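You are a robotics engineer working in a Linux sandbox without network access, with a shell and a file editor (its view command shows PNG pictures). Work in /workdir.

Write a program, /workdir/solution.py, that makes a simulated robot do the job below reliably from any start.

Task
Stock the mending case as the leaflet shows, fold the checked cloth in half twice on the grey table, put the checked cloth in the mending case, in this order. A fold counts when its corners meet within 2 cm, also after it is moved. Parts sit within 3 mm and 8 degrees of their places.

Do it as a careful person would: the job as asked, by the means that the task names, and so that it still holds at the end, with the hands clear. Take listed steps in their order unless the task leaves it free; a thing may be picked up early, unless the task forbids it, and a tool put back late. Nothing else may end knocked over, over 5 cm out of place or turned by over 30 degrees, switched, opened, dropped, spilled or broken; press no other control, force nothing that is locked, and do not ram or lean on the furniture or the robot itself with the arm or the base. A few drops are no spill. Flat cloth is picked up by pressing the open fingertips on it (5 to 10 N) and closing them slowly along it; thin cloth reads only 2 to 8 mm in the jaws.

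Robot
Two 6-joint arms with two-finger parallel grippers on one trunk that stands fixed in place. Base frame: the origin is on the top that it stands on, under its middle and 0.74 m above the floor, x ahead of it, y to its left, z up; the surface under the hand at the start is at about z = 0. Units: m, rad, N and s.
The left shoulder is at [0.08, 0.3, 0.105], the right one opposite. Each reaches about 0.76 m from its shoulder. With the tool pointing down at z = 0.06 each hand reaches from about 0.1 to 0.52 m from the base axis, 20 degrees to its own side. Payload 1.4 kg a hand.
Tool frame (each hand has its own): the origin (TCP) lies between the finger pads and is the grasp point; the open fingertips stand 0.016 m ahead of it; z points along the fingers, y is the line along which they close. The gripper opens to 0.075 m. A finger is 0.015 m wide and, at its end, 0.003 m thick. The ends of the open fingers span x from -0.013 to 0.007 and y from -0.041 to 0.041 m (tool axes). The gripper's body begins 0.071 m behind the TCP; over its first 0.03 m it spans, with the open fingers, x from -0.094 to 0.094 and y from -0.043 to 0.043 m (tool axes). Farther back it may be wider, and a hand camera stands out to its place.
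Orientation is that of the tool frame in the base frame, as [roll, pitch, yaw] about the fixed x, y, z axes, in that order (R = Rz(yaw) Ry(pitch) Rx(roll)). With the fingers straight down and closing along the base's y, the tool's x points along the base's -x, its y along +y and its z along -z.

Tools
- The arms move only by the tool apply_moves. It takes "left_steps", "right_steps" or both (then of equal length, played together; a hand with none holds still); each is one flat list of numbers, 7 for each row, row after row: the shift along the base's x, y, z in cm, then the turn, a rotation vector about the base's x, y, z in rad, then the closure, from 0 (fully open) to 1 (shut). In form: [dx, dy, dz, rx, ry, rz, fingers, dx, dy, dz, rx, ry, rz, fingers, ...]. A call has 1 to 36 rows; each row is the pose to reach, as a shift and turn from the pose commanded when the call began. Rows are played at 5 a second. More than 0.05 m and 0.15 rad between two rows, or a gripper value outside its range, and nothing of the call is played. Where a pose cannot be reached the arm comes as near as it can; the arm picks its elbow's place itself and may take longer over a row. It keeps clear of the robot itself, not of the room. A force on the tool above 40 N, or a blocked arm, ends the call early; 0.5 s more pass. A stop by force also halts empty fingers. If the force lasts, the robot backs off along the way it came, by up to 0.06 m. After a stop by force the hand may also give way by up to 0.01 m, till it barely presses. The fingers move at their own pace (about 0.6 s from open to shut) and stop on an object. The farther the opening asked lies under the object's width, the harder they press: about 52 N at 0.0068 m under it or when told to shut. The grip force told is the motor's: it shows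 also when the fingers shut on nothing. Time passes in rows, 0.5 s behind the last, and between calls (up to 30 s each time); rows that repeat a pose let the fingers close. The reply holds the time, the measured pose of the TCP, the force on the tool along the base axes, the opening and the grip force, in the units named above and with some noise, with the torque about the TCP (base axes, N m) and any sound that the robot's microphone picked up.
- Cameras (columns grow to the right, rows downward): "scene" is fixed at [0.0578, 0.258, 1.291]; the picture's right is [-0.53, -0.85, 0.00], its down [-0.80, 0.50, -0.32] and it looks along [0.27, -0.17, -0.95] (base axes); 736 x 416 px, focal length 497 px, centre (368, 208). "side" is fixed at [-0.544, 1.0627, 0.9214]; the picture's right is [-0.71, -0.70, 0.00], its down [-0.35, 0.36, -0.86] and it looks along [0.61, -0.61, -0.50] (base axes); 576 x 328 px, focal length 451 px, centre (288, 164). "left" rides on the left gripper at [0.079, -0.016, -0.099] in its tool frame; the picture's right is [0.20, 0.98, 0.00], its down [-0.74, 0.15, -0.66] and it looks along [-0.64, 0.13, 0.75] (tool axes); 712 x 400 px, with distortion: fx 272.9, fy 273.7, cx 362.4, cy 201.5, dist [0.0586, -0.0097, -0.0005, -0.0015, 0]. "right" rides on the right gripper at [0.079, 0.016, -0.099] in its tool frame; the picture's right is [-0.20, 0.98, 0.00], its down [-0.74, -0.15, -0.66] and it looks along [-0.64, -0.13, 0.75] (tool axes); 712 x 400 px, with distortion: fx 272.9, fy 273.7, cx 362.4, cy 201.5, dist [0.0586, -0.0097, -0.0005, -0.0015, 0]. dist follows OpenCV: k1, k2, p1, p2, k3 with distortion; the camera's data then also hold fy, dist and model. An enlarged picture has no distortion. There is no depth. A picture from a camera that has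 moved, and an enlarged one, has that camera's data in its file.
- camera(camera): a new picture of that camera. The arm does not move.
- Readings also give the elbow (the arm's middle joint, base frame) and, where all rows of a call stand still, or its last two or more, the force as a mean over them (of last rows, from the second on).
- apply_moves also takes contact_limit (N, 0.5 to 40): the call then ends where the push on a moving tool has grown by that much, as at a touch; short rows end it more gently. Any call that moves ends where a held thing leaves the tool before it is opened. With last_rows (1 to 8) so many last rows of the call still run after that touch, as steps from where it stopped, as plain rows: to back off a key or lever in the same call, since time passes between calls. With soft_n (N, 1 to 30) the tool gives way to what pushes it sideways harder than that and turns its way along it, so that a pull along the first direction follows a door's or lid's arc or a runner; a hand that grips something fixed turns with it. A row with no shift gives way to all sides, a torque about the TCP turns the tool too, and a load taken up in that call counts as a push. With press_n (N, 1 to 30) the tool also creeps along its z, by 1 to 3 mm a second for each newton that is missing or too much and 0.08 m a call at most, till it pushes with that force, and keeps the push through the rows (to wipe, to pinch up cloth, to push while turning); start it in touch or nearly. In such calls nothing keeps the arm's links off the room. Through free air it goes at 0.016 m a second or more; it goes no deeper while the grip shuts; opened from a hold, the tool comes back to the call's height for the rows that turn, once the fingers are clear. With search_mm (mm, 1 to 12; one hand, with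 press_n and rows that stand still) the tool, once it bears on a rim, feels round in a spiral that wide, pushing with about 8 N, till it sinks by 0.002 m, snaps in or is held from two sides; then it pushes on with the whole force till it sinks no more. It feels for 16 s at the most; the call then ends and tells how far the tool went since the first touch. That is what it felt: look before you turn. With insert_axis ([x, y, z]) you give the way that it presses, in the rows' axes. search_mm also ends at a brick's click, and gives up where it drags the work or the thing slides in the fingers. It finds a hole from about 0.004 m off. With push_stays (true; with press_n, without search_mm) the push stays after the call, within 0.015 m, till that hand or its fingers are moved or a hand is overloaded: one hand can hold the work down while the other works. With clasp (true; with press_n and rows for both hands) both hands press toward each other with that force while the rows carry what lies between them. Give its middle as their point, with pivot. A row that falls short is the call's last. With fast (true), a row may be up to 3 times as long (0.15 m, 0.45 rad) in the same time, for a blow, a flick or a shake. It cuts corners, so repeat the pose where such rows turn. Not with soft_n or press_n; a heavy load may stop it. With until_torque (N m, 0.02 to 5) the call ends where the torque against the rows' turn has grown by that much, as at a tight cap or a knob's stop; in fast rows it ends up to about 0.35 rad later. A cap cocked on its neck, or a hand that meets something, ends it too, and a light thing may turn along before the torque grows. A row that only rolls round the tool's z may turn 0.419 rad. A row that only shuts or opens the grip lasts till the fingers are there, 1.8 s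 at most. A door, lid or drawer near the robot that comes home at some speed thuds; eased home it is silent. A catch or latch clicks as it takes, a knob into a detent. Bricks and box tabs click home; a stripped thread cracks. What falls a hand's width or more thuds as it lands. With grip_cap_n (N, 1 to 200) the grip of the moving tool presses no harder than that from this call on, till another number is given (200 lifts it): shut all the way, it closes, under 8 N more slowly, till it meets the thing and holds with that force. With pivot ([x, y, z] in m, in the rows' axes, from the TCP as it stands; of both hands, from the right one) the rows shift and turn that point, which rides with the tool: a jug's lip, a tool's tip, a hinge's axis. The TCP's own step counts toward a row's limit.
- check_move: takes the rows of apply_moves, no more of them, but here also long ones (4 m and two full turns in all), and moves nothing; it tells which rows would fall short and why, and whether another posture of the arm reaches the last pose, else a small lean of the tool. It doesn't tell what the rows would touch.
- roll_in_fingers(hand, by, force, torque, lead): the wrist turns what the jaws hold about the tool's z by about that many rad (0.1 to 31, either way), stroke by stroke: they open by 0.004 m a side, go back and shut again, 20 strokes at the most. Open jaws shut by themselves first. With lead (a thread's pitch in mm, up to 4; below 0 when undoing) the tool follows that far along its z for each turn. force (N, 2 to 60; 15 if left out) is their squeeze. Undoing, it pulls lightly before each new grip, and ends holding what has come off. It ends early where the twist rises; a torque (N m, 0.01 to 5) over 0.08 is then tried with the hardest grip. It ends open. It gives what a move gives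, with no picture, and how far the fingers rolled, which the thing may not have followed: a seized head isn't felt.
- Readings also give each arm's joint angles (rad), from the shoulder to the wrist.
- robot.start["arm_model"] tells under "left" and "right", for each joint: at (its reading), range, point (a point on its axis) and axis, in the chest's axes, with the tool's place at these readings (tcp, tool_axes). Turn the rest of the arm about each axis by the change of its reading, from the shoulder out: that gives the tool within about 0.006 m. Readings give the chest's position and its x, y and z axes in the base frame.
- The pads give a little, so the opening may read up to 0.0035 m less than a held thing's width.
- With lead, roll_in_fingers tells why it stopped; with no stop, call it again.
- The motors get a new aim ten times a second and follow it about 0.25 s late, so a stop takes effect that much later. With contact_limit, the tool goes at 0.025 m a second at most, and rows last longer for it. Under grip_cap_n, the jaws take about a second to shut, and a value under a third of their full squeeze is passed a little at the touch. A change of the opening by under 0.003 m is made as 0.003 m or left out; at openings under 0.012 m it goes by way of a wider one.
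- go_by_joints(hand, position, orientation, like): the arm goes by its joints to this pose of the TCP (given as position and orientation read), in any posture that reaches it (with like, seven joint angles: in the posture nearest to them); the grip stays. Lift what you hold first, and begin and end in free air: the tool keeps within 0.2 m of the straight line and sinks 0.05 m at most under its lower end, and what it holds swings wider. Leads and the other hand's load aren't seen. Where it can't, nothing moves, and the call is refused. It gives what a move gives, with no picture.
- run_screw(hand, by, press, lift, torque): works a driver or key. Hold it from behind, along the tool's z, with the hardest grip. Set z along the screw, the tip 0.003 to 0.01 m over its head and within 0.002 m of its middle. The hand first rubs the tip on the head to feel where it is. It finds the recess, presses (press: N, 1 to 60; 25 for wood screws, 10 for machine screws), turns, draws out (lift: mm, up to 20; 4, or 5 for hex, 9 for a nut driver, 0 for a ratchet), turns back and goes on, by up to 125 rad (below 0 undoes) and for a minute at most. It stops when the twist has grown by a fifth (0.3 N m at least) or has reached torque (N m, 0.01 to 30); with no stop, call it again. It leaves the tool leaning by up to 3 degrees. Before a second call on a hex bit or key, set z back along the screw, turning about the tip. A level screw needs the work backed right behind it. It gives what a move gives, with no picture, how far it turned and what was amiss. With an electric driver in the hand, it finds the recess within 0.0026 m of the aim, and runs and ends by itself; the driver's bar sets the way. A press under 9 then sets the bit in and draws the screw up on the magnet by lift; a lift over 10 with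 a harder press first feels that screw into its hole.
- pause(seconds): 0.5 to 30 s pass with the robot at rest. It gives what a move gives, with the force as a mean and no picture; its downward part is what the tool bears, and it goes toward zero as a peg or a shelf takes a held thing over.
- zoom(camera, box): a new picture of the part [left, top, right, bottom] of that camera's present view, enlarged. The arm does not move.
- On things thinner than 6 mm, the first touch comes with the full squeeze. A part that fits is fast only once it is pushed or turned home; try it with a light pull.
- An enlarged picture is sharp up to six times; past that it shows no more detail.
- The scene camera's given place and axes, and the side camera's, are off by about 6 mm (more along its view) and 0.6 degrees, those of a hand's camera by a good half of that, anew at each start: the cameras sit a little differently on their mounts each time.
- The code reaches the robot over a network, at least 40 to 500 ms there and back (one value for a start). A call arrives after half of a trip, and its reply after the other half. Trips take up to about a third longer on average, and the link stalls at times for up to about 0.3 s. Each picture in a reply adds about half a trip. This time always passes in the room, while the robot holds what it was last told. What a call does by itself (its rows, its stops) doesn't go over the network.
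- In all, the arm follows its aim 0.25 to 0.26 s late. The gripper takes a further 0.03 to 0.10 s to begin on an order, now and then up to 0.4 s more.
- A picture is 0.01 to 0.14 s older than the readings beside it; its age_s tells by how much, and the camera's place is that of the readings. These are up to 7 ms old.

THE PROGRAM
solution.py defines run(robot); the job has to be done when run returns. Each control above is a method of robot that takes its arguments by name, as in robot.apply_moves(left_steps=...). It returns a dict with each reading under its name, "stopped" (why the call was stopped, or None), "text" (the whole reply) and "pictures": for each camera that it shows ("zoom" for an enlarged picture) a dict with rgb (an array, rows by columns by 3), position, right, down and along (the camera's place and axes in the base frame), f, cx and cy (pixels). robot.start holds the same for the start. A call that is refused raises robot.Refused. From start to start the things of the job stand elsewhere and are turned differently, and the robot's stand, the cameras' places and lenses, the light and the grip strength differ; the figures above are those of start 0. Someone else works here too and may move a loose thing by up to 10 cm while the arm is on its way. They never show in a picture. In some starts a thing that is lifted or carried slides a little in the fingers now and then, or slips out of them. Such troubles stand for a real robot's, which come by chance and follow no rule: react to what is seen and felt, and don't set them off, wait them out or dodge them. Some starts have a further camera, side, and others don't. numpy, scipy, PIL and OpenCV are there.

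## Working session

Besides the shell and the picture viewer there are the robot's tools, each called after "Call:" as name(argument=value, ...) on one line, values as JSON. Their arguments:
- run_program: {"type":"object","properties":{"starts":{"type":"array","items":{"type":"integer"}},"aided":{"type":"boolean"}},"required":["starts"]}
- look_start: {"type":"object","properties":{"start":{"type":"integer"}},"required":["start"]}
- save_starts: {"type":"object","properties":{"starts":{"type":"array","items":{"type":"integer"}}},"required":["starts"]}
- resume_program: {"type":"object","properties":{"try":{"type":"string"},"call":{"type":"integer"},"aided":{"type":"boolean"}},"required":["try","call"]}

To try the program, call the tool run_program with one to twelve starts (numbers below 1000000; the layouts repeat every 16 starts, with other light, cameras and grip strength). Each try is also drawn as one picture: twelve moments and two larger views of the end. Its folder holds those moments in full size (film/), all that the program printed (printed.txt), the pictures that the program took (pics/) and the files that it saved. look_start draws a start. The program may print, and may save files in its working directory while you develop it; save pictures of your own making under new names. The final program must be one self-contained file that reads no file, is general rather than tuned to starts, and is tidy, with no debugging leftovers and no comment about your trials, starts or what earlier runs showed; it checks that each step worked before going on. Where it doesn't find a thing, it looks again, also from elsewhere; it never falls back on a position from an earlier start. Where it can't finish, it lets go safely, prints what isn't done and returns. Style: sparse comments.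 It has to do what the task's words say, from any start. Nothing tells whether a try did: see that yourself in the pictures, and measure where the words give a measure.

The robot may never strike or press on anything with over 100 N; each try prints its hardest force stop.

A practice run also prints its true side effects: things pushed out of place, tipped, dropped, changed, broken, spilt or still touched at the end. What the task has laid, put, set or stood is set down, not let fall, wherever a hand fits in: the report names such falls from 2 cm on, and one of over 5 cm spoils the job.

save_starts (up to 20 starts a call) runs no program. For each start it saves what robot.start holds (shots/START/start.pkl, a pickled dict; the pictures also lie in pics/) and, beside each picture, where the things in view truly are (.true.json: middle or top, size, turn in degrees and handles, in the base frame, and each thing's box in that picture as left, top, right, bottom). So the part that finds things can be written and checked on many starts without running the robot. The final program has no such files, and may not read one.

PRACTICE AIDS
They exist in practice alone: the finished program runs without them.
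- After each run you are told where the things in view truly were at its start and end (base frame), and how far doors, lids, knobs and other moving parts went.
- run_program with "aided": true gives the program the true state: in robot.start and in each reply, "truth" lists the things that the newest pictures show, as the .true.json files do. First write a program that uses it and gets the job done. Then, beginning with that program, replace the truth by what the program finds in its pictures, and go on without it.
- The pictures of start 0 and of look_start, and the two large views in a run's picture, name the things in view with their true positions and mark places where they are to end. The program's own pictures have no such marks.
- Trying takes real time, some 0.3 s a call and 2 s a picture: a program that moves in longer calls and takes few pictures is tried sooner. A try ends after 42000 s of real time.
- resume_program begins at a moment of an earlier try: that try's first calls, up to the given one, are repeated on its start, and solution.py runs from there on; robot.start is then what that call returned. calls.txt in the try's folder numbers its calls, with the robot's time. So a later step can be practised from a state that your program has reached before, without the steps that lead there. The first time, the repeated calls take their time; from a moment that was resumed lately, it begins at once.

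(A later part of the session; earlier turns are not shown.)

View /workdir/v/a.png

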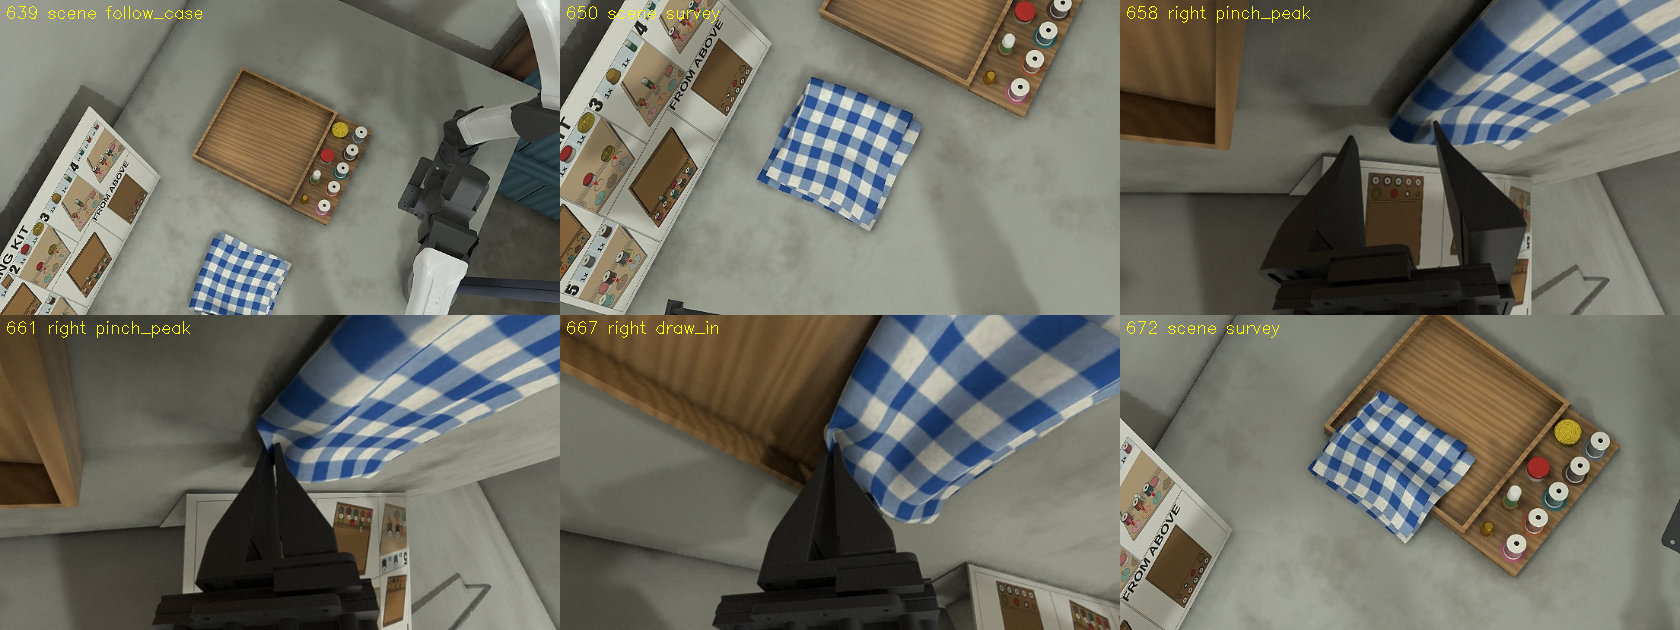

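```bash
cd /workdir && sed -n 372,405p src/6_stock.py; cat x/mix.py; sed -n 286,332p src/7_cloth.py
```

```text
        if norm(self.fallen.foot - part.foot) > .05:
            return False
        self.face(part)
        if not self.sits(part, self.room.case):
            return False
        self.room.parts[:] = [old for old in self.room.parts if norm(old.middle - part.middle) > .017] + [part]
        part.known = True
        return True

    def stock(self, name):
        """Set a part in its place. Returns the fault if that cannot be done."""
        save_state(self, self.rig, name[:4].strip())  #D
        self.fallen, self.searches = None, 0
        for self.failures in range(10):
            try:
                if self.failures:
                    self.recover()
                    follow_case(self.rig)
                if not (self.fallen and self.fell_home()):
                    self.pick(self.find(name))
                    self.insert()
                return None
            except SETBACKS as trouble:
                reason = trouble
                dev('TROUBLE', name, repr(reason), [(x.name, x.lineno) for x in traceback.extract_tb(trouble.__traceback__)][1:4])  #D
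        with suppress(*SETBACKS):
            self.recover()
        return f'set the {name}{" spool" * (name in THREADS)} in its place ({reason})'

    def stock_all(self):
        """Stock the case in the leaflet's order. Returns what could not be done."""
        while len(self.room.parts) < len(ORDER) and self.searches < 8:
            self.search()
        return [fault for fault in map(self.stock, ORDER) if fault]

def run(robot):
  try:
    n,rig=ready(robot); T.update(VAR.get(n,{})); dev('VAR',VAR.get(n)); r=np.random.default_rng(n+1)
    if 'drops' in T or 'case' in T:
        st=Stocker(rig)
        T['drop']={name:r.uniform(.2,1.1) for name in T.get('drops',())}; T['tilt']=n%4!=0
        if 'case' in T:
            old=st.insert; todo=dict(T['case'])
            def insert():
                m=todo.pop(st.arm.held.name,None)
                if m is not None:
                    room=rig.room; motion=room.case@planar(np.array(m))@inverse(room.case)
                    for p in room.parts:
                        if room.grounded(p.foot)[2]>0: p.foot=apply(motion,p.foot)
                    dev('FAKE',place(room.case)); room.case=motion@room.case
                old()
            st.insert=insert
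            globals()['save_state']=lambda *a:None
        dev('END',st.stock_all(),place(rig.room.case))
        follow_case(rig)
        return
    T.update(now=1,room=1); virtual_parts(rig); f=Folder(rig)
    [setattr(SecondFold,k,v) for k,v in T.items() if k.isupper()]; [setattr(FirstFold,k[2:],v) for k,v in T.items() if k[:2]=='f_']
    f.persist(f.fold_twice); f.persist(f.stow)
  except Exception as e: dev('CRASH',repr(e),[(x.name,x.lineno) for x in traceback.extract_tb(e.__traceback__)])
    """The far end is turned over onto the near one. The right hand has the corners, the left one the first fold."""
    LAYERS, INSETS, DEPTHS, SPLAYS, STRETCH = 2, (.028, .032), (.03, .0285), (.6, .55), .005
    LEAD, PUSH = .005, 2
    TILT, LANDING = .35, -.021

    def see_corners(self, arms, toward, reach=.03):
        """The raised first fold looks nearer than it is, so its corner is put at the known width."""
        super().see_corners(arms, toward, reach)
        left, right = self.arms
        if left in arms:
            width = (self.corners[left] - self.corners[right]) @ self.inward(right)
            dev('NOTE width', width * 1000)  #D
            self.corners[left] = self.corners[left] + (CLOTH / 2 - width) * self.inward(right)

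    def missed(self):
        """The right hand has also missed where the lower layer stays behind on the table."""
        right = self.rig.right
        self.go(*[(.042, .022)] * 2)
        behind = tip(right.tool) + grid(span(.006, .002) - .026, span(.03, .002)) @ [self.onward, self.inward(right)]
        covered = (cloth_evidence([right.look()], self.rig.room.grounded(behind)) > 0).mean()
        dev('NOTE behind', covered); dev_now(self.rig, 'checked')  #D
        empty = super().missed()
        arms = [arm for arm in self.arms if arm in empty or arm is right and covered > .12]
        if arms:
            self.go((.026, .014), (.026, .006))
            self.pin_and_open(.03, -1, .042, arms)
        return arms

    def track_lying_end(self, reach=.03):
        """Follow the lying end, which the pull drags along and turns a little."""
        (left, right), before = self.arms, dict(self.corners)
        self.see_corners([right], -1, reach)
        turn = rot((before[right] - self.corners[right])[1] / CLOTH * Z)
        self.onward = turn @ self.onward
        self.corners[left] = self.corners[right] + turn @ (before[left] - before[right])

    def pull_to_end(self):
        """Pull level, so that the new fold rolls on. An upper half that tows the lower one is lifted off it."""
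        right, onward = self.rig.right, -.055
        for _ in range(6):
            self.settle(onward, .021, self.TILT)
            before = self.corners[right]
            with suppress(Trouble):
                self.track_lying_end()
            towed = (self.corners[right] - before) @ self.onward
            onward -= towed
            dev('NOTE roll', onward * 1000, towed * 1000); dev_now(self.rig, 'pull')  #D
```

```bash
cd /workdir && cat > e.py <<'E'
from ed import *
between('5_robot.py','def follow_case(rig):',None,'''def follow_case(rig, covers=()):
    """Look whether the case, partly hidden by the covers, has been moved; if so, what it holds has moved with it."""
    room, area = rig.room, rig.room.case_area()
    view = rig.look(area + .8 * (area - area.mean(0)), covers)
    camera = fit_case(view, room.case, .002, room.parts)
    if camera is None:
        shift, likeness = best_fitting(lambda frames: case_likeness(view, room.case @ frames),
                                       (span(.112, .007), span(.112, .007), span(.5, .05)),
                                       (span(.008, .002), span(.008, .002), span(.05, .01)))
        dev('NOTE case likeness', likeness, case_likeness(view, room.case[None]), place(shift))  #D
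        view.frame = room.case @ inverse(room.case @ shift) @ view.frame
        camera = fit_case(view, room.case, .006, room.parts)
    if camera is not None:
        seen = rig.scene.frame @ inverse(camera)
        motion = pose(flat(place(seen)), rot(heading(seen[:3, 0]) * Z)) @ inverse(room.case)
        dev('NOTE case moved', norm(apply(motion, area) - area).max() * 1000)  #D
        if norm(apply(motion, area) - area).max() > .006:
            for part in room.parts:
                if room.grounded(part.foot)[2] > 0:
                    part.foot = apply(motion, part.foot)
            room.case = motion @ room.case
    else: dev('NOTE case not fitted')  #D
''')
sub('5_robot.py','''    def look(self, points=None):
        """A view from the scene camera with the arms masked out."""''','''    def look(self, points=None, covers=()):
        """A view from the scene camera with the arms and the covers masked out."""''')
sub('5_robot.py','''        view, _ = self.scene.take(''','''        screens += [apply(inverse(self.scene.frame), cover) for cover in covers]
        view, _ = self.scene.take(''')
sub('3_room.py','''    def grounded(self''','''    def case_area(self):
        return apply(self.case, grid([-.03, 0, .03, .06, .14, .22, .3], span(.13, .0325), [0]))

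    def grounded(self''')
sub('5_robot.py','''            case, likeness = find_case(overview)
            area = apply(case, grid([-.03, 0, .03, .06, .17, .29], span(.12, .03), [0]))
            if likeness > .55 and overview.shows(overview.project(area)).mean() > .9:
                return overview, case
            sightings.append((likeness, overview, case))
    likeness, *best = max(sightings, key=lambda sighting: sighting[0])
    if likeness < .42:
        raise Trouble('the mending case was not found')
    return best
''','''            room.case, likeness = find_case(overview)
            area = room.case_area()
            if likeness > .55 and overview.shows(overview.project(area)).mean() > .85:
                return overview
            sightings.append((likeness, overview, room.case))
    likeness, overview, room.case = max(sightings, key=lambda sighting: sighting[0])
    if likeness < .42:
        raise Trouble('the mending case was not found')
    return overview
''')
sub('5_robot.py','''    """The overview that shows the case best, and the case's rough frame in it."""
    sightings = []''','''    """Find the case roughly. Returns the overview that shows it best."""
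    room, sightings = rig.room, []''')
sub('5_robot.py',"    overview, room.case = sight_case(rig)","    overview = sight_case(rig)")
sub('6_stock.py',"""                    follow_case(self.rig)""","""                    self.rig.stand_aside(self.room.case_area())
                    follow_case(self.rig)""")
between('7_cloth.py','    def draw_in(self, depth):','    def overhang','''    def watch_case(self):
        follow_case(self.rig, [self.sheet.points(.02) + WALL_TOP * Z])

    def tow(self, peak, stop):
        """Tow the cloth by its peak to the stop, unless that lies behind. Returns the peak's new frame."""
        if unit(flat(stop - place(peak))) @ peak[:3, 0] > .5 or norm(stop - place(peak)) < .005:
            return peak
        way = []
        for spot in np.linspace(flat(place(peak)) + stop * Z, stop, int(norm(stop - place(peak)) / .011) + 2)[1:]:
            peak = pose(spot, rot(heading(apply(peak, .15 * X) - spot) * Z))
            way.append(peak @ at_tip([.04, 0, .043], hand_down(-PI / 2)))
        try:
            self.rig.carry({self.rig.right: way})
        finally:
            self.peak = tip(self.rig.right.tool)
        self.sheet.frame = peak @ pose(CLOTH / 8 ** .5 * X, rot(-PI / 4 * Z))
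        return peak

    def draw_in(self, depth):
        """Tow the cloth over the side wall of the case, and swing it round so that it ends square to the tray."""
        rig, arm = self.rig, self.rig.right
        rig.left.stand_aside(grid(np.linspace(.1, .55, 8), np.linspace(-.4, .2, 12), [0]))
        peak = self.pinch_peak(arm, depth)
        for stop in TOW_PATH + TOW_PATH[-1:]:
            self.watch_case()
            peak = self.tow(peak, apply(self.tray, stop))
        laid = shifted(arm.goal, self.tray[:3, :3] @ [.002, .012, -.03])
        rig.carry({arm: [laid if arm.clearance([laid], .03)[0] > 0 else shifted(laid, .018 * Z)]})
        arm.look(); dev_cloth('laid'); dev('GAP', arm.gap * 1000, 'room', arm.clearance([laid], .03))  #D
        arm.follow([shifted(arm.goal, gap / 4 * Z) for gap in (.012, .02, .03)], [.012, .02, .03])
        arm.withdraw()

''')
between('7_cloth.py','    def overhang','    def recover','''    def overhang(self):
        self.watch_case()
        square = Sheet(inverse(self.tray) @ self.sheet.frame, [CLOTH / 2] * 2)
        dev('NOTE overhang', (abs(square.points()[:, :2]).max() - (CASE_SIDE - WALL)) * 1000)  #D
        return abs(square.points()[:, :2]).max() - (CASE_SIDE - WALL)

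    def stow(self):
        if self.failures:
            self.survey()
        if self.peak is None:
            self.rig.stand_aside(self.room.case_area())
            self.watch_case()
            self.arrange(flat(apply(self.tray, [.275, .02, 0])), heading(-self.tray[:3, 0]), .025)
            self.peak = apply(self.sheet.frame, CLOTH / 4 * (X + Y))
            save_state(self, self.rig, 'slid')  #D
        if self.overhang() > .09:
            self.draw_in(.045 + .004 * self.failures)
            self.survey()
        for _ in range(4):
            if self.overhang() < .004:
                return
            askew = heading((inverse(self.tray) @ self.sheet.frame)[:3, 0])
            self.slide(flat(place(self.tray)), PI / 4 - (askew + PI / 4) % (PI / 2))
        if self.overhang() > .01:
            raise Trouble('the cloth does not lie inside the case')

''')
E
python3 e.py; cat src/dev_hooks.py | grep -n "def virtual_parts" -A8; grep -n "def ready" -A14 src/dev_hooks.py x/*.py | head -30; cat bx.py
```

```text
82:def virtual_parts(rig):
83-    rig.room.parts = [Part(n, apply(rig.room.case, [*SEATS[n][:2], SEATS[n][3]])) for n in ORDER]
84-def dev_look(arms):
85-    if T.get('look'): [arm.look() for arm in arms]
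86-def dev_drop(st):
87-    arm = st.arm; name = arm.held.name
88-    if name not in T.get('drop', {}): return
89-    share = T['drop'].pop(name); x, y, top, bottom = SEATS[name]
90-    def follow(tools, *a, **k):
x/_ids.py:6:def ready(robot):
x/_ids.py-7-    n=start_id(robot)
x/_ids.py-8-    if n in RIGS:
x/_ids.py-9-        rig=load_state(zlib.decompress(base64.b64decode(RIGS[n]))); rig.robot=robot; rig.reading=robot.start
x/_ids.py-10-        for a in rig.arms: a.take_reading(); a.aim=a.read_pose; a.opening=OPEN; a.retake_aim()
x/_ids.py-11-    else:
x/_ids.py-12-        rig=Rig(robot); learn_room(rig); save_state(rig,rig,'rig')
x/_ids.py-13-    return n,rig
"""bx.py main.py... : build with start ids and saved calibrations"""
import sys,glob,pickle,subprocess,base64,zlib
ids={}
for f in glob.glob('shots/*/start.pkl'):
    p=pickle.load(open(f,'rb'))['pictures']['scene']; ids[round(p['f']+1000*p['position'][0]+777*p['position'][2],2)]=int(f.split('/')[1])
rigs={int(f.split('/')[1][:-4]):base64.b64encode(zlib.compress(open(f,'rb').read())) for f in glob.glob('rigs/*.pkl')}
open('x/_ids.py','w').write(f'''import base64,zlib
IDS={ids!r}
RIGS={rigs!r}
def start_id(robot):
    p=robot.start['pictures']['scene']; return IDS.get(round(p['f']+1000*p['position'][0]+777*p['position'][2],2))
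def ready(robot):
    n=start_id(robot)
    if n in RIGS:
        rig=load_state(zlib.decompress(base64.b64decode(RIGS[n]))); rig.robot=robot; rig.reading=robot.start
        for a in rig.arms: a.take_reading(); a.aim=a.read_pose; a.opening=OPEN; a.retake_aim()
    else:
        rig=Rig(robot); learn_room(rig); save_state(rig,rig,'rig')
    return n,rig
''')
subprocess.run(['python3','build.py','x/_ids.py']+sys.argv[1:])
```

```bash
cd /workdir && ls rigs | tr '\n' ' ' && cat > x/c20.py <<'E'

def run(robot):
  try:
    n,rig=ready(robot); T.update(VAR.get(n,{})); dev('VAR',VAR.get(n))
    T.update(now=1,room=1); virtual_parts(rig); f=Folder(rig)
    [setattr(SecondFold,k,v) for k,v in T.items() if k.isupper()]; [setattr(FirstFold,k[2:],v) for k,v in T.items() if k[:2]=='f_']
    f.persist(f.fold_twice)
    if 'fake' in T:
        room=rig.room; motion=f.tray@planar(np.array(T['fake']))@inverse(f.tray)
        for p in room.parts: p.foot=apply(motion,p.foot)
        dev('FAKE',place(room.case)); room.case=motion@room.case
        old=Folder.watch_case; count=[0]
        def watch(s):
            count[0]+=1
            if count[0]>=T['when']: old(s)
        Folder.watch_case=watch
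    f.persist(f.stow); dev('END',place(rig.room.case))
  except Exception as e: dev('CRASH',repr(e),[(x.name,x.lineno) for x in traceback.extract_tb(e.__traceback__)])
E
cat > x/var.py <<'E'
VAR={0:dict(fake=(.08,.04,.2),when=10),2:dict(fake=(.05,0,-.2),when=10),6:dict(fake=(.08,.04,.2),when=5),9:dict(fake=(.09,0,0),when=8),13:dict(fake=(.02,.08,-.15),when=4),29:dict(fake=(.02,-.06,.15),when=4),45:dict(fake=(.06,.06,.1),when=9),61:dict(fake=(-.04,.0,.1),when=7)}
E
python3 bx.py x/var.py x/c20.py && sed -i 's/G\["follow_case"\]=lambda r:None/G["follow_case"]=lambda *r:None/' mock.py && python3 -u mock.py 0 77 | grep -v TIGHT
```

```text
0.pkl 109.pkl 125.pkl 13.pkl 141.pkl 157.pkl 173.pkl 189.pkl 2.pkl 29.pkl 45.pkl 6.pkl 61.pkl 77.pkl 9.pkl 93.pkl 2656 lines
== 0
16 27s  slide [0.3    0.1698 0.    ] -0.2 left right [0.33 0.34 0.29 0.29] [0.33 0.1  0.25 0.06] expect sheet [307. 174.] 0.02 [340. 340.] 0.93
68 150s  slide [0.285  0.1348 0.    ] -1.5708 left right [0.32 0.3  0.4  0.13] [0.32 0.06 0.16 0.13] expect sheet [288. 135.] -1.50 [166. 333.] 1.00
131 297s  slide [0.3301 0.2055 0.    ] -1.3719 left [0.32 0.12 0.27 0.27] expect sheet [320. 233.] -1.31 [166. 166.] 1.00
141 316s  slide [0.3301 0.2055 0.    ] -0.0624 left [0.33 0.21 0.34 0.19] expect sheet [328. 212.] -1.33 [166. 166.] 1.00
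165 373s  END [ 0.2276 -0.0957  0.    ]
== 77
17 31s  slide [0.3    0.0816 0.    ] -0.2 left right [0.26 0.19 0.27 0.21] [ 0.26 -0.05  0.22 -0.02] expect sheet [304.  79.] 0.05 [340. 340.] 0.93
67 151s  slide [0.285  0.0466 0.    ] -1.5708 left right [0.32 0.21 0.4  0.05] [ 0.32 -0.03  0.16  0.05] expect sheet [288.  47.] -1.50 [166. 333.] 1.00
130 298s  slide [ 0.3759 -0.0129  0.    ] -1.5704 left [ 0.37  0.13  0.43 -0.04] expect sheet [385. -28.] -1.51 [166. 166.] 1.00
153 351s  END [ 0.216 -0.288  0.   ]
```

Call:
run_program(starts=[0,2,6,9,13,29,45,61,77,93,125,157], aided=true)

```text
start 0: the program ran to its end; ended at 586 s after 290 calls; force stops 0; side effects: none; picture: runs/171_start0/film.png
truly, at the start (base frame, m): cotton spool middle [0.608, -0.289, 0.017], turned -85.0 degrees; cotton spool middle [0.57, -0.341, 0.017], turned -99.0 degrees; cotton spool middle [0.171, -0.197, 0.017], turned 55.0 degrees; cotton spool middle [0.337, -0.315, 0.017], turned 88.0 degrees; cotton spool middle [0.617, -0.213, 0.017], turned -111.0 degrees; pin pot middle [0.293, -0.381, 0.013], turned 149.0 degrees; thimble middle [0.333, -0.47, 0.011], turned -112.0 degrees; needle tube middle [0.398, -0.299, 0.031], turned 33.0 degrees; tape measure middle [0.475, -0.467, 0.008], turned -158.0 degrees; checked cloth middle [0.386, 0.232, 0.001], its own corners [[0.227, 0.417, 0.002], [0.205, 0.084, 0.001], [0.536, 0.055, 0.001], [0.559, 0.388, 0.001]], 100% lying open; grey table top [0.348, 0.08, 0.0], turned -90.0 degrees; mending case top [0.441, -0.142, 0.005], turned -90.0 degrees; mending case middle [0.398, -0.142, 0.017], turned -90.0 degrees; mending kit leaflet middle [0.647, 0.203, 0.143], turned -90.0 degrees
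truly, at the end (base frame, m): cotton spool middle [0.608, -0.289, 0.017], turned -85.0 degrees; cotton spool middle [0.57, -0.341, 0.017], turned -99.0 degrees; cotton spool middle [0.171, -0.197, 0.017], turned 55.0 degrees; cotton spool middle [0.337, -0.315, 0.017], turned 88.0 degrees; cotton spool middle [0.617, -0.213, 0.017], turned -111.0 degrees; pin pot middle [0.293, -0.381, 0.013], turned 149.0 degrees; thimble middle [0.333, -0.47, 0.011], turned -112.0 degrees; needle tube middle [0.398, -0.299, 0.031], turned 33.0 degrees; tape measure middle [0.475, -0.467, 0.008], turned -158.0 degrees; checked cloth middle [0.431, -0.122, 0.01], its own corners [[0.353, -0.04, 0.015], [0.351, -0.048, 0.006], [0.354, -0.042, 0.006], [0.358, -0.035, 0.009]], 26% lying open; grey table top [0.348, 0.08, 0.0], turned -90.0 degrees; mending case top [0.441, -0.142, 0.005], turned -90.0 degrees; mending case middle [0.398, -0.142, 0.017], turned -90.0 degrees

start 2: the program ran to its end; ended at 419 s after 277 calls; force stops 0; side effects: none; picture: runs/171_start2/film.png
truly, at the start (base frame, m): cotton spool middle [0.306, -0.59, 0.017], turned 42.0 degrees; cotton spool middle [0.118, -0.582, 0.017], turned -128.0 degrees; cotton spool middle [0.396, -0.587, 0.017], turned -150.0 degrees; cotton spool middle [-0.015, -0.398, 0.017], turned 23.0 degrees; cotton spool middle [0.114, -0.524, 0.017], turned 66.0 degrees; pin pot middle [0.403, -0.642, 0.013], turned 72.0 degrees; thimble middle [0.24, -0.616, 0.011], turned 137.0 degrees; needle tube middle [0.537, -0.478, 0.031], turned -17.0 degrees; tape measure middle [0.127, -0.659, 0.008], turned 171.0 degrees; checked cloth middle [0.277, -0.04, 0.001], its own corners [[0.059, 0.07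, 0.002], [0.166, -0.246, 0.001], [0.483, -0.146, 0.001], [0.377, 0.17, 0.001]], 100% lying open; grey table top [0.298, -0.17, 0.0], turned -90.0 degrees; mending case top [0.391, -0.392, 0.005], turned -90.0 degrees; mending case middle [0.348, -0.392, 0.017], turned -90.0 degrees; mending kit leaflet middle [0.613, -0.023, 0.143], turned -88.0 degrees
truly, at the end (base frame, m): cotton spool middle [0.306, -0.59, 0.017], turned 42.0 degrees; cotton spool middle [0.118, -0.582, 0.017], turned -128.0 degrees; cotton spool middle [0.396, -0.587, 0.017], turned -150.0 degrees; cotton spool middle [-0.015, -0.398, 0.017], turned 23.0 degrees; cotton spool middle [0.114, -0.524, 0.017], turned 66.0 degrees; pin pot middle [0.403, -0.642, 0.013], turned 72.0 degrees; thimble middle [0.24, -0.616, 0.011], turned 137.0 degrees; needle tube middle [0.537, -0.478, 0.031], turned -17.0 degrees; tape measure middle [0.127, -0.659, 0.008], turned 171.0 degrees; checked cloth middle [0.395, -0.38, 0.011], its own corners [[0.315, -0.305, 0.025], [0.322, -0.3, 0.006], [0.33, -0.291, 0.007], [0.32, -0.308, 0.015]], 27% lying open; grey table top [0.298, -0.17, 0.0], turned -90.0 degrees; mending case top [0.391, -0.392, 0.005], turned -90.0 degrees; mending case middle [0.348, -0.392, 0.017], turned -90.0 degrees; mending kit leaflet middle [0.613, -0.023, 0.143], turned -88.0 degrees

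start 6: the program ran to its end; ended at 559 s after 355 calls; force stops 0; side effects: none; picture: runs/171_start6/film.png
truly, at the start (base frame, m): cotton spool middle [0.381, -0.362, 0.017], turned -148.0 degrees; cotton spool middle [0.199, -0.219, 0.017], turned 176.0 degrees; cotton spool middle [0.358, -0.48, 0.017], turned -150.0 degrees; cotton spool middle [0.137, -0.377, 0.017], turned 28.0 degrees; cotton spool middle [0.444, -0.449, 0.017], turned 179.0 degrees; pin pot middle [0.237, -0.303, 0.013], turned 19.0 degrees; thimble middle [0.129, -0.243, 0.011], turned -41.0 degrees; needle tube middle [0.496, -0.3, 0.031], turned -67.0 degrees; tape measure middle [0.555, -0.318, 0.008], turned -37.0 degrees; checked cloth middle [0.4, 0.235, 0.001], its own corners [[0.222, 0.401, 0.002], [0.237, 0.067, 0.001], [0.569, 0.076, 0.001], [0.554, 0.409, 0.001]], 100% lying open; grey table top [0.348, 0.08, 0.0], turned -90.0 degrees; mending case top [0.441, -0.142, 0.005], turned -90.0 degrees; mending case middle [0.398, -0.142, 0.017], turned -90.0 degrees; mending kit leaflet middle [0.666, 0.253, 0.143], turned -89.0 degrees
truly, at the end (base frame, m): cotton spool middle [0.381, -0.362, 0.017], turned -148.0 degrees; cotton spool middle [0.199, -0.219, 0.017], turned 176.0 degrees; cotton spool middle [0.358, -0.48, 0.017], turned -150.0 degrees; cotton spool middle [0.137, -0.377, 0.017], turned 28.0 degrees; cotton spool middle [0.444, -0.449, 0.017], turned 179.0 degrees; pin pot middle [0.237, -0.303, 0.013], turned 19.0 degrees; thimble middle [0.129, -0.243, 0.011], turned -41.0 degrees; needle tube middle [0.496, -0.3, 0.031], turned -67.0 degrees; tape measure middle [0.555, -0.318, 0.008], turned -37.0 degrees; checked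 cloth middle [0.442, -0.138, 0.009], its own corners [[0.366, -0.051, 0.012], [0.359, -0.073, 0.006], [0.364, -0.06, 0.006], [0.36, -0.058, 0.015]], 27% lying open; grey table top [0.348, 0.08, 0.0], turned -90.0 degrees; mending case top [0.441, -0.142, 0.005], turned -90.0 degrees; mending case middle [0.398, -0.142, 0.017], turned -90.0 degrees

start 9: the program ran to its end; ended at 410 s after 227 calls; force stops 0; side effects: none; picture: runs/171_start9/film.png
truly, at the start (base frame, m): cotton spool middle [0.367, -0.557, 0.017], turned -92.0 degrees; cotton spool middle [0.422, -0.606, 0.017], turned 103.0 degrees; cotton spool middle [0.454, -0.67, 0.017], turned 170.0 degrees; cotton spool middle [0.14, -0.508, 0.017], turned 2.0 degrees; cotton spool middle [0.188, -0.489, 0.017], turned 12.0 degrees; pin pot middle [0.661, -0.443, 0.013], turned 84.0 degrees; thimble middle [0.395, -0.515, 0.011], turned 91.0 degrees; needle tube middle [0.45, -0.559, 0.031], turned -173.0 degrees; tape measure middle [0.298, -0.525, 0.008], turned -175.0 degrees; checked cloth middle [0.336, 0.042, 0.001], its own corners [[0.105, 0.118, 0.002], [0.256, -0.179, 0.001], [0.555, -0.034, 0.001], [0.404, 0.264, 0.001]], 100% lying open; grey table top [0.348, -0.12, 0.0], turned -90.0 degrees; mending case top [0.441, -0.342, 0.005], turned -90.0 degrees; mending kit leaflet middle [0.66, 0.069, 0.143], turned -92.0 degrees; mending case middle [0.398, -0.342, 0.017], turned -90.0 degrees
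truly, at the end (base frame, m): cotton spool middle [0.367, -0.557, 0.017], turned -92.0 degrees; cotton spool middle [0.422, -0.606, 0.017], turned 103.0 degrees; cotton spool middle [0.454, -0.67, 0.017], turned 170.0 degrees; cotton spool middle [0.14, -0.508, 0.017], turned 2.0 degrees; cotton spool middle [0.188, -0.489, 0.017], turned 12.0 degrees; pin pot middle [0.661, -0.443, 0.013], turned 84.0 degrees; thimble middle [0.395, -0.515, 0.011], turned 91.0 degrees; needle tube middle [0.45, -0.559, 0.031], turned -173.0 degrees; tape measure middle [0.298, -0.525, 0.008], turned -175.0 degrees; checked cloth middle [0.463, -0.336, 0.009], its own corners [[0.394, -0.254, 0.017], [0.388, -0.255, 0.006], [0.389, -0.249, 0.007], [0.391, -0.249, 0.019]], 28% lying open; grey table top [0.348, -0.12, 0.0], turned -90.0 degrees; mending case top [0.441, -0.342, 0.005], turned -90.0 degrees; mending kit leaflet middle [0.66, 0.069, 0.143], turned -92.0 degrees; mending case middle [0.398, -0.342, 0.017], turned -90.0 degrees

start 13: the program ran to its end; ended at 409 s after 251 calls; force stops 0; side effects: none; picture: runs/171_start13/film.png
truly, at the start (base frame, m): cotton spool middle [0.056, -0.473, 0.017], turned -27.0 degrees; cotton spool middle [0.288, -0.62, 0.017], turned 107.0 degrees; cotton spool middle [0.468, -0.498, 0.017], turned 150.0 degrees; cotton spool middle [0.14, -0.47, 0.017], turned 128.0 degrees; cotton spool middle [0.198, -0.545, 0.017], turned -156.0 degrees; pin pot middle [0.396, -0.567, 0.013], turned 113.0 degrees; thimble middle [0.585, -0.343, 0.011], turned 150.0 degrees; needle tube middle [0.487, -0.581, 0.031], turned -117.0 degrees; tape measure middle [0.256, -0.475, 0.008], turned 70.0 degrees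; checked cloth middle [0.334, 0.066, 0.001], its own corners [[0.168, 0.244, 0.002], [0.159, -0.089, 0.001], [0.491, -0.105, 0.001], [0.5, 0.229, 0.001]], 100% lying open; grey table top [0.298, -0.07, 0.0], turned -90.0 degrees; mending case top [0.391, -0.292, 0.005], turned -90.0 degrees; mending kit leaflet middle [0.613, 0.055, 0.143], turned -87.0 degrees
truly, at the end (base frame, m): cotton spool middle [0.056, -0.473, 0.017], turned -27.0 degrees; cotton spool middle [0.288, -0.62, 0.017], turned 107.0 degrees; cotton spool middle [0.468, -0.498, 0.017], turned 150.0 degrees; cotton spool middle [0.198, -0.545, 0.017], turned -156.0 degrees; pin pot middle [0.396, -0.567, 0.013], turned 113.0 degrees; thimble middle [0.585, -0.343, 0.011], turned 150.0 degrees; needle tube middle [0.487, -0.581, 0.031], turned -117.0 degrees; tape measure middle [0.256, -0.475, 0.008], turned 70.0 degrees; checked cloth middle [0.396, -0.293, 0.011], its own corners [[0.328, -0.213, 0.016], [0.323, -0.207, 0.006], [0.325, -0.21, 0.008], [0.327, -0.206, 0.015]], 25% lying open; grey table top [0.298, -0.07, 0.0], turned -90.0 degrees; mending case top [0.391, -0.292, 0.005], turned -90.0 degrees; mending kit leaflet middle [0.613, 0.055, 0.143], turned -87.0 degrees

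start 29: the program ran to its end; ended at 378 s after 234 calls; force stops 0; side effects: none; picture: runs/171_start29/film.png
truly, at the start (base frame, m): cotton spool middle [0.056, -0.473, 0.017], turned -27.0 degrees; cotton spool middle [0.288, -0.62, 0.017], turned 107.0 degrees; cotton spool middle [0.468, -0.498, 0.017], turned 150.0 degrees; cotton spool middle [0.14, -0.47, 0.017], turned 128.0 degrees; cotton spool middle [0.198, -0.545, 0.017], turned -156.0 degrees; pin pot middle [0.396, -0.567, 0.013], turned 113.0 degrees; thimble middle [0.585, -0.343, 0.011], turned 150.0 degrees; needle tube middle [0.487, -0.581, 0.031], turned -117.0 degrees; tape measure middle [0.256, -0.475, 0.008], turned 70.0 degrees; checked cloth middle [0.334, 0.066, 0.001], its own corners [[0.168, 0.244, 0.002], [0.159, -0.089, 0.001], [0.491, -0.105, 0.001], [0.5, 0.229, 0.001]], 100% lying open; grey table top [0.298, -0.07, 0.0], turned -90.0 degrees; mending case top [0.391, -0.292, 0.005], turned -90.0 degrees; mending kit leaflet middle [0.613, 0.055, 0.143], turned -87.0 degrees
truly, at the end (base frame, m): cotton spool middle [0.056, -0.473, 0.017], turned -27.0 degrees; cotton spool middle [0.288, -0.62, 0.017], turned 107.0 degrees; cotton spool middle [0.468, -0.498, 0.017], turned 150.0 degrees; cotton spool middle [0.14, -0.47, 0.017], turned 128.0 degrees; cotton spool middle [0.198, -0.545, 0.017], turned -156.0 degrees; pin pot middle [0.396, -0.567, 0.013], turned 113.0 degrees; thimble middle [0.585, -0.343, 0.011], turned 150.0 degrees; needle tube middle [0.487, -0.581, 0.031], turned -117.0 degrees; tape measure middle [0.256, -0.475, 0.008], turned 70.0 degrees; checked cloth middle [0.411, -0.306, 0.01], its own corners [[0.344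, -0.222, 0.015], [0.333, -0.229, 0.006], [0.336, -0.217, 0.007], [0.339, -0.224, 0.017]], 27% lying open; grey table top [0.298, -0.07, 0.0], turned -90.0 degrees; mending case top [0.391, -0.295, 0.005], turned -91.0 degrees; mending kit leaflet middle [0.613, 0.055, 0.143], turned -87.0 degrees

start 45: the program ran to its end; ended at 376 s after 235 calls; force stops 0; side effects: none; picture: runs/171_start45/film.png
truly, at the start (base frame, m): cotton spool middle [0.056, -0.473, 0.017], turned -27.0 degrees; cotton spool middle [0.288, -0.62, 0.017], turned 107.0 degrees; cotton spool middle [0.468, -0.498, 0.017], turned 150.0 degrees; cotton spool middle [0.14, -0.47, 0.017], turned 128.0 degrees; cotton spool middle [0.198, -0.545, 0.017], turned -156.0 degrees; pin pot middle [0.396, -0.567, 0.013], turned 113.0 degrees; thimble middle [0.585, -0.343, 0.011], turned 150.0 degrees; needle tube middle [0.487, -0.581, 0.031], turned -117.0 degrees; tape measure middle [0.256, -0.475, 0.008], turned 70.0 degrees; checked cloth middle [0.334, 0.066, 0.001], its own corners [[0.168, 0.244, 0.002], [0.159, -0.089, 0.001], [0.491, -0.105, 0.001], [0.5, 0.229, 0.001]], 100% lying open; grey table top [0.298, -0.07, 0.0], turned -90.0 degrees; mending case top [0.391, -0.292, 0.005], turned -90.0 degrees; mending kit leaflet middle [0.613, 0.055, 0.143], turned -87.0 degrees
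truly, at the end (base frame, m): cotton spool middle [0.056, -0.473, 0.017], turned -27.0 degrees; cotton spool middle [0.288, -0.62, 0.017], turned 107.0 degrees; cotton spool middle [0.468, -0.498, 0.017], turned 150.0 degrees; cotton spool middle [0.14, -0.47, 0.017], turned 128.0 degrees; cotton spool middle [0.198, -0.545, 0.017], turned -156.0 degrees; pin pot middle [0.396, -0.567, 0.013], turned 113.0 degrees; thimble middle [0.585, -0.343, 0.011], turned 150.0 degrees; needle tube middle [0.487, -0.581, 0.031], turned -117.0 degrees; tape measure middle [0.256, -0.475, 0.008], turned 70.0 degrees; checked cloth middle [0.405, -0.279, 0.009], its own corners [[0.339, -0.195, 0.024], [0.335, -0.196, 0.006], [0.34, -0.186, 0.006], [0.347, -0.188, 0.016]], 28% lying open; grey table top [0.298, -0.07, 0.0], turned -90.0 degrees; mending case top [0.391, -0.292, 0.005], turned -90.0 degrees; mending kit leaflet middle [0.613, 0.055, 0.143], turned -87.0 degrees

start 61: the program ran to its end; ended at 394 s after 242 calls; force stops 0; side effects: none; picture: runs/171_start61/film.png
truly, at the start (base frame, m): cotton spool middle [0.056, -0.473, 0.017], turned -27.0 degrees; cotton spool middle [0.288, -0.62, 0.017], turned 107.0 degrees; cotton spool middle [0.468, -0.498, 0.017], turned 150.0 degrees; cotton spool middle [0.14, -0.47, 0.017], turned 128.0 degrees; cotton spool middle [0.198, -0.545, 0.017], turned -156.0 degrees; pin pot middle [0.396, -0.567, 0.013], turned 113.0 degrees; thimble middle [0.585, -0.343, 0.011], turned 150.0 degrees; needle tube middle [0.487, -0.581, 0.031], turned -117.0 degrees; tape measure middle [0.256, -0.475, 0.008], turned 70.0 degrees; checked cloth middle [0.334, 0.066, 0.001], its own corners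 [[0.168, 0.244, 0.002], [0.159, -0.089, 0.001], [0.491, -0.105, 0.001], [0.5, 0.229, 0.001]], 100% lying open; grey table top [0.298, -0.07, 0.0], turned -90.0 degrees; mending case top [0.391, -0.292, 0.005], turned -90.0 degrees; mending kit leaflet middle [0.613, 0.055, 0.143], turned -87.0 degrees
truly, at the end (base frame, m): cotton spool middle [0.056, -0.473, 0.017], turned -27.0 degrees; cotton spool middle [0.288, -0.62, 0.017], turned 107.0 degrees; cotton spool middle [0.468, -0.498, 0.017], turned 150.0 degrees; cotton spool middle [0.14, -0.47, 0.017], turned 128.0 degrees; cotton spool middle [0.198, -0.545, 0.017], turned -156.0 degrees; pin pot middle [0.396, -0.567, 0.013], turned 113.0 degrees; thimble middle [0.585, -0.343, 0.011], turned 150.0 degrees; needle tube middle [0.487, -0.581, 0.031], turned -117.0 degrees; tape measure middle [0.256, -0.475, 0.008], turned 70.0 degrees; checked cloth middle [0.398, -0.298, 0.01], its own corners [[0.32, -0.225, 0.017], [0.317, -0.225, 0.006], [0.319, -0.217, 0.007], [0.324, -0.215, 0.016]], 28% lying open; grey table top [0.298, -0.07, 0.0], turned -90.0 degrees; mending case top [0.391, -0.292, 0.005], turned -90.0 degrees; mending kit leaflet middle [0.613, 0.055, 0.143], turned -87.0 degrees

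start 77: the program ran to its end; ended at 361 s after 238 calls; force stops 0; side effects: none; picture: runs/171_start77/film.png
truly, at the start (base frame, m): cotton spool middle [0.056, -0.473, 0.017], turned -27.0 degrees; cotton spool middle [0.288, -0.62, 0.017], turned 107.0 degrees; cotton spool middle [0.468, -0.498, 0.017], turned 150.0 degrees; cotton spool middle [0.14, -0.47, 0.017], turned 128.0 degrees; cotton spool middle [0.198, -0.545, 0.017], turned -156.0 degrees; pin pot middle [0.396, -0.567, 0.013], turned 113.0 degrees; thimble middle [0.585, -0.343, 0.011], turned 150.0 degrees; needle tube middle [0.487, -0.581, 0.031], turned -117.0 degrees; tape measure middle [0.256, -0.475, 0.008], turned 70.0 degrees; checked cloth middle [0.334, 0.066, 0.001], its own corners [[0.168, 0.244, 0.002], [0.159, -0.089, 0.001], [0.491, -0.105, 0.001], [0.5, 0.229, 0.001]], 100% lying open; grey table top [0.298, -0.07, 0.0], turned -90.0 degrees; mending case top [0.391, -0.292, 0.005], turned -90.0 degrees; mending kit leaflet middle [0.613, 0.055, 0.143], turned -87.0 degrees
truly, at the end (base frame, m): cotton spool middle [0.056, -0.473, 0.017], turned -27.0 degrees; cotton spool middle [0.288, -0.62, 0.017], turned 107.0 degrees; cotton spool middle [0.468, -0.498, 0.017], turned 150.0 degrees; cotton spool middle [0.14, -0.47, 0.017], turned 128.0 degrees; cotton spool middle [0.198, -0.545, 0.017], turned -156.0 degrees; pin pot middle [0.396, -0.567, 0.013], turned 113.0 degrees; thimble middle [0.585, -0.343, 0.011], turned 150.0 degrees; needle tube middle [0.487, -0.581, 0.031], turned -117.0 degrees; tape measure middle [0.256, -0.475, 0.008], turned 70.0 degrees; checked cloth middle [0.411, -0.289, 0.01], its own corners [[0.331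, -0.214, 0.018], [0.343, -0.205, 0.006], [0.344, -0.199, 0.008], [0.341, -0.2, 0.014]], 28% lying open; grey table top [0.298, -0.07, 0.0], turned -90.0 degrees; mending case top [0.391, -0.292, 0.005], turned -90.0 degrees; mending kit leaflet middle [0.613, 0.055, 0.143], turned -87.0 degrees

start 93: the program ran to its end; ended at 372 s after 245 calls; force stops 0; side effects: none; picture: runs/171_start93/film.png
truly, at the start (base frame, m): cotton spool middle [0.056, -0.473, 0.017], turned -27.0 degrees; cotton spool middle [0.288, -0.62, 0.017], turned 107.0 degrees; cotton spool middle [0.468, -0.498, 0.017], turned 150.0 degrees; cotton spool middle [0.14, -0.47, 0.017], turned 128.0 degrees; cotton spool middle [0.198, -0.545, 0.017], turned -156.0 degrees; pin pot middle [0.396, -0.567, 0.013], turned 113.0 degrees; thimble middle [0.585, -0.343, 0.011], turned 150.0 degrees; needle tube middle [0.487, -0.581, 0.031], turned -117.0 degrees; tape measure middle [0.256, -0.475, 0.008], turned 70.0 degrees; checked cloth middle [0.334, 0.066, 0.001], its own corners [[0.168, 0.244, 0.002], [0.159, -0.089, 0.001], [0.491, -0.105, 0.001], [0.5, 0.229, 0.001]], 100% lying open; grey table top [0.298, -0.07, 0.0], turned -90.0 degrees; mending case top [0.391, -0.292, 0.005], turned -90.0 degrees; mending kit leaflet middle [0.613, 0.055, 0.143], turned -87.0 degrees
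truly, at the end (base frame, m): cotton spool middle [0.056, -0.473, 0.017], turned -27.0 degrees; cotton spool middle [0.288, -0.62, 0.017], turned 107.0 degrees; cotton spool middle [0.468, -0.498, 0.017], turned 150.0 degrees; cotton spool middle [0.14, -0.47, 0.017], turned 128.0 degrees; cotton spool middle [0.198, -0.545, 0.017], turned -156.0 degrees; pin pot middle [0.396, -0.567, 0.013], turned 113.0 degrees; thimble middle [0.585, -0.343, 0.011], turned 150.0 degrees; needle tube middle [0.487, -0.581, 0.031], turned -117.0 degrees; tape measure middle [0.256, -0.475, 0.008], turned 70.0 degrees; checked cloth middle [0.407, -0.303, 0.01], its own corners [[0.334, -0.231, 0.017], [0.324, -0.228, 0.006], [0.325, -0.22, 0.007], [0.329, -0.223, 0.02]], 28% lying open; grey table top [0.298, -0.07, 0.0], turned -90.0 degrees; mending case top [0.391, -0.292, 0.005], turned -90.0 degrees; mending kit leaflet middle [0.613, 0.055, 0.143], turned -87.0 degrees

start 125: the program ran to its end; ended at 354 s after 240 calls; force stops 0; side effects: none; picture: runs/171_start125/film.png
truly, at the start (base frame, m): cotton spool middle [0.056, -0.473, 0.017], turned -27.0 degrees; cotton spool middle [0.288, -0.62, 0.017], turned 107.0 degrees; cotton spool middle [0.468, -0.498, 0.017], turned 150.0 degrees; cotton spool middle [0.14, -0.47, 0.017], turned 128.0 degrees; cotton spool middle [0.198, -0.545, 0.017], turned -156.0 degrees; pin pot middle [0.396, -0.567, 0.013], turned 113.0 degrees; thimble middle [0.585, -0.343, 0.011], turned 150.0 degrees; needle tube middle [0.487, -0.581, 0.031], turned -117.0 degrees; tape measure middle [0.256, -0.475, 0.008], turned 70.0 degrees; checked cloth middle [0.334, 0.066, 0.001], its own corners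 [[0.168, 0.244, 0.002], [0.159, -0.089, 0.001], [0.491, -0.105, 0.001], [0.5, 0.229, 0.001]], 100% lying open; grey table top [0.298, -0.07, 0.0], turned -90.0 degrees; mending case top [0.391, -0.292, 0.005], turned -90.0 degrees; mending kit leaflet middle [0.613, 0.055, 0.143], turned -87.0 degrees; mending case middle [0.348, -0.292, 0.017], turned -90.0 degrees
truly, at the end (base frame, m): cotton spool middle [0.056, -0.473, 0.017], turned -27.0 degrees; cotton spool middle [0.288, -0.62, 0.017], turned 107.0 degrees; cotton spool middle [0.468, -0.498, 0.017], turned 150.0 degrees; cotton spool middle [0.14, -0.47, 0.017], turned 128.0 degrees; cotton spool middle [0.198, -0.545, 0.017], turned -156.0 degrees; pin pot middle [0.396, -0.567, 0.013], turned 113.0 degrees; thimble middle [0.585, -0.343, 0.011], turned 150.0 degrees; needle tube middle [0.487, -0.581, 0.031], turned -117.0 degrees; tape measure middle [0.256, -0.475, 0.008], turned 70.0 degrees; checked cloth middle [0.405, -0.307, 0.01], its own corners [[0.329, -0.232, 0.018], [0.326, -0.23, 0.006], [0.327, -0.222, 0.007], [0.329, -0.223, 0.018]], 28% lying open; grey table top [0.298, -0.07, 0.0], turned -90.0 degrees; mending case top [0.391, -0.292, 0.005], turned -90.0 degrees; mending kit leaflet middle [0.613, 0.055, 0.143], turned -87.0 degrees

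start 157: the program ran to its end; ended at 404 s after 250 calls; force stops 0; side effects: none; picture: runs/171_start157/film.png
truly, at the start (base frame, m): cotton spool middle [0.056, -0.473, 0.017], turned -27.0 degrees; cotton spool middle [0.288, -0.62, 0.017], turned 107.0 degrees; cotton spool middle [0.468, -0.498, 0.017], turned 150.0 degrees; cotton spool middle [0.14, -0.47, 0.017], turned 128.0 degrees; cotton spool middle [0.198, -0.545, 0.017], turned -156.0 degrees; pin pot middle [0.396, -0.567, 0.013], turned 113.0 degrees; thimble middle [0.585, -0.343, 0.011], turned 150.0 degrees; needle tube middle [0.487, -0.581, 0.031], turned -117.0 degrees; tape measure middle [0.256, -0.475, 0.008], turned 70.0 degrees; checked cloth middle [0.334, 0.066, 0.001], its own corners [[0.168, 0.244, 0.002], [0.159, -0.089, 0.001], [0.491, -0.105, 0.001], [0.5, 0.229, 0.001]], 100% lying open; grey table top [0.298, -0.07, 0.0], turned -90.0 degrees; mending case top [0.391, -0.292, 0.005], turned -90.0 degrees; mending kit leaflet middle [0.613, 0.055, 0.143], turned -87.0 degrees; mending case middle [0.348, -0.292, 0.017], turned -90.0 degrees
truly, at the end (base frame, m): cotton spool middle [0.056, -0.473, 0.017], turned -27.0 degrees; cotton spool middle [0.288, -0.62, 0.017], turned 107.0 degrees; cotton spool middle [0.468, -0.498, 0.017], turned 150.0 degrees; cotton spool middle [0.14, -0.47, 0.017], turned 128.0 degrees; cotton spool middle [0.198, -0.545, 0.017], turned -156.0 degrees; pin pot middle [0.396, -0.567, 0.013], turned 113.0 degrees; thimble middle [0.585, -0.343, 0.011], turned 150.0 degrees; needle tube middle [0.487, -0.581, 0.031], turned -117.0 degrees; tape measure middle [0.256, -0.475, 0.008], turned 70.0 degrees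; checked cloth middle [0.395, -0.29, 0.011], its own corners [[0.316, -0.203, 0.016], [0.322, -0.212, 0.006], [0.327, -0.21, 0.007], [0.324, -0.203, 0.012]], 26% lying open; grey table top [0.298, -0.07, 0.0], turned -90.0 degrees; mending case top [0.391, -0.292, 0.005], turned -90.0 degrees
```

```bash
cd /workdir; python3 f13.py 171 v; for s in 0 2 6 9 13 29 45 61 77 93 125 157; do echo "== $s"; grep -E "TROUBLE|CRASH" runs/171_start$s/log.txt | cut -c1-170; sed -n '/STATE fold2/,$p' runs/171_start$s/log.txt | grep -E "NOTE|GAP| slide " | sed -E 's/^[0-9]+ [0-9]+s +//; s/NOTE case moved ([0-9]+)\.[0-9]*/m\1/; s/NOTE case not fitted/NF/; s/NOTE case likeness (....)[0-9]* \[(....)[0-9]*\] \[ *(.{5})[0-9]* +(.{5}).*/L(\1 \2 \3 \4)/; s/NOTE overhang (-?[0-9]+).*/o\1/; s/^slide.*/slide/' | tr '\n' ' '; echo; done
```

```text
171/0 -10,5,6 -10,4,2 -2,1,0 M15 | -5,0,9 -10,6,3 -3,2,0 M15 |
171/125 0,1,12 -5,0,12 -3,-1,0 M14 | 6,2,12 -3,2,12 -4,0,0 M15 |
171/13 -2,12,6 -4,1,10 0,-1,0 M14 | 4,4,9 -2,3,8 2,1,1 M12 |
171/157 -4,0,10 -6,-2,9 -3,1,0 M12 | -8,-8,10 -8,0,6 -1,2,0 M15 |
171/2 6,-12,15 12,-3,10 -4,1,0 M22 | 10,-11,18 12,-6,8 -4,4,0 M27 |
171/29 -4,6,6 0,0,8 -4,-2,0 M11 | -1,10,8 1,4,10 -6,2,0 M15 |
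171/45 2,-2,19 -6,5,10 -4,1,0 M20 | 4,2,18 -3,10,10 -5,2,0 M20 |
171/6 -18,4,4 -8,-6,10 -6,2,0 M25 | -16,4,6 -8,-2,9 -6,2,0 M23 |
171/61 0,2,10 -8,4,8 -2,0,1 M13 | 4,2,10 -6,6,10 -4,1,0 M15 |
171/77 14,2,12 -1,-1,10 -2,-1,0 M19 | 12,-12,11 -2,-2,7 -3,0,1 M22 |
171/9 -2,4,12 -4,-1,12 -2,-1,0 M14 | 2,6,10 -3,2,12 -3,0,0 M14 |
171/93 4,10,10 -4,2,14 -3,-2,0 M15 | 7,10,10 -1,4,14 -4,0,0 M17 |
12 mean [-1.2  2.7 10.1] [-3.5  0.2  9.5] [-3.  -0.2  0.4] sd [7.8 5.8 4.1] [5.5 2.9 2.9] [1.5 1.1 0.3] M 11 12 13 14 14 14 15 15 19 20 22 25
12 mean [ 1.6  0.6 11. ] [-2.8  2.3  9. ] [-3.5  1.5  0.5] sd [7.5 7.1 3.5] [5.6 4.1 2.8] [2.1 1.1 0.3] M 12 14 15 15 15 15 15 17 20 22 23 27
soft fail 0.32, with shift (-1, 0) 0.31
== 0
slide slide o251 GAP 2.9 GAP 2.9 room [0.0115] L(0.90 0.00 0.028 -0.05) m122 o56 slide m0 o-8 
== 2
slide o263 GAP 3.9 GAP 3.4 room [0.013] L(0.92 0.04 0.012 -0.08) m96 o16 slide m0 o-11 
== 6
slide slide o252 GAP 2.2 L(0.72 0.03 0.03  -0.04) m128 m2 m2 m1 m0 GAP 2.2 room [0.0126] m3 o5 slide m2 o-23 
== 9
slide o257 GAP 3.7 L(0.51 0.07 0.    -0.09) m90 m0 GAP 3.6 room [0.0113] m0 o-5 
== 13
slide o252 GAP 3.2 L(0.64 0.00 0.084 -0.03) m112 m1 m1 m1 m1 m1 GAP 3.2 room [0.013] m1 o14 slide m1 o-14 
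== 29
slide o252 GAP 3.9 L(0.77 0.14 -0.06 0.016) m87 m5 m5 m5 m5 m5 GAP 3.6 room [0.013] m4 o-7 
== 45
slide o244 GAP 9.1 L(0.68 0.00 0.056 -0.04) m103 GAP 9.1 room [0.013] m0 o-5 
== 61
slide o259 GAP 3.3 L(0.82 0.10 0.005 0.058) m62 m0 m0 GAP 3.3 room [0.013] m0 o5 slide m0 o-20 
== 77
m2 slide m2 o252 GAP 2.2 m0 m0 m1 m1 m2 m2 m4 GAP 2.2 room [0.013] m4 o3 
== 93
m0 slide m0 o264 GAP 4.8 m0 m1 m0 m0 m0 m0 m0 GAP 4.6 room [0.013] m0 o-11 
== 125
m1 slide m1 o240 GAP 3.7 m0 m0 m8 m7 m0 m0 m1 GAP 3.3 room [0.013] m0 o-10 
== 157
m0 slide m0 o239 GAP 3.0 m0 m0 m1 m1 m0 m0 m1 GAP 3.0 room [0.013] m0 o6 slide m0 o-15 
```

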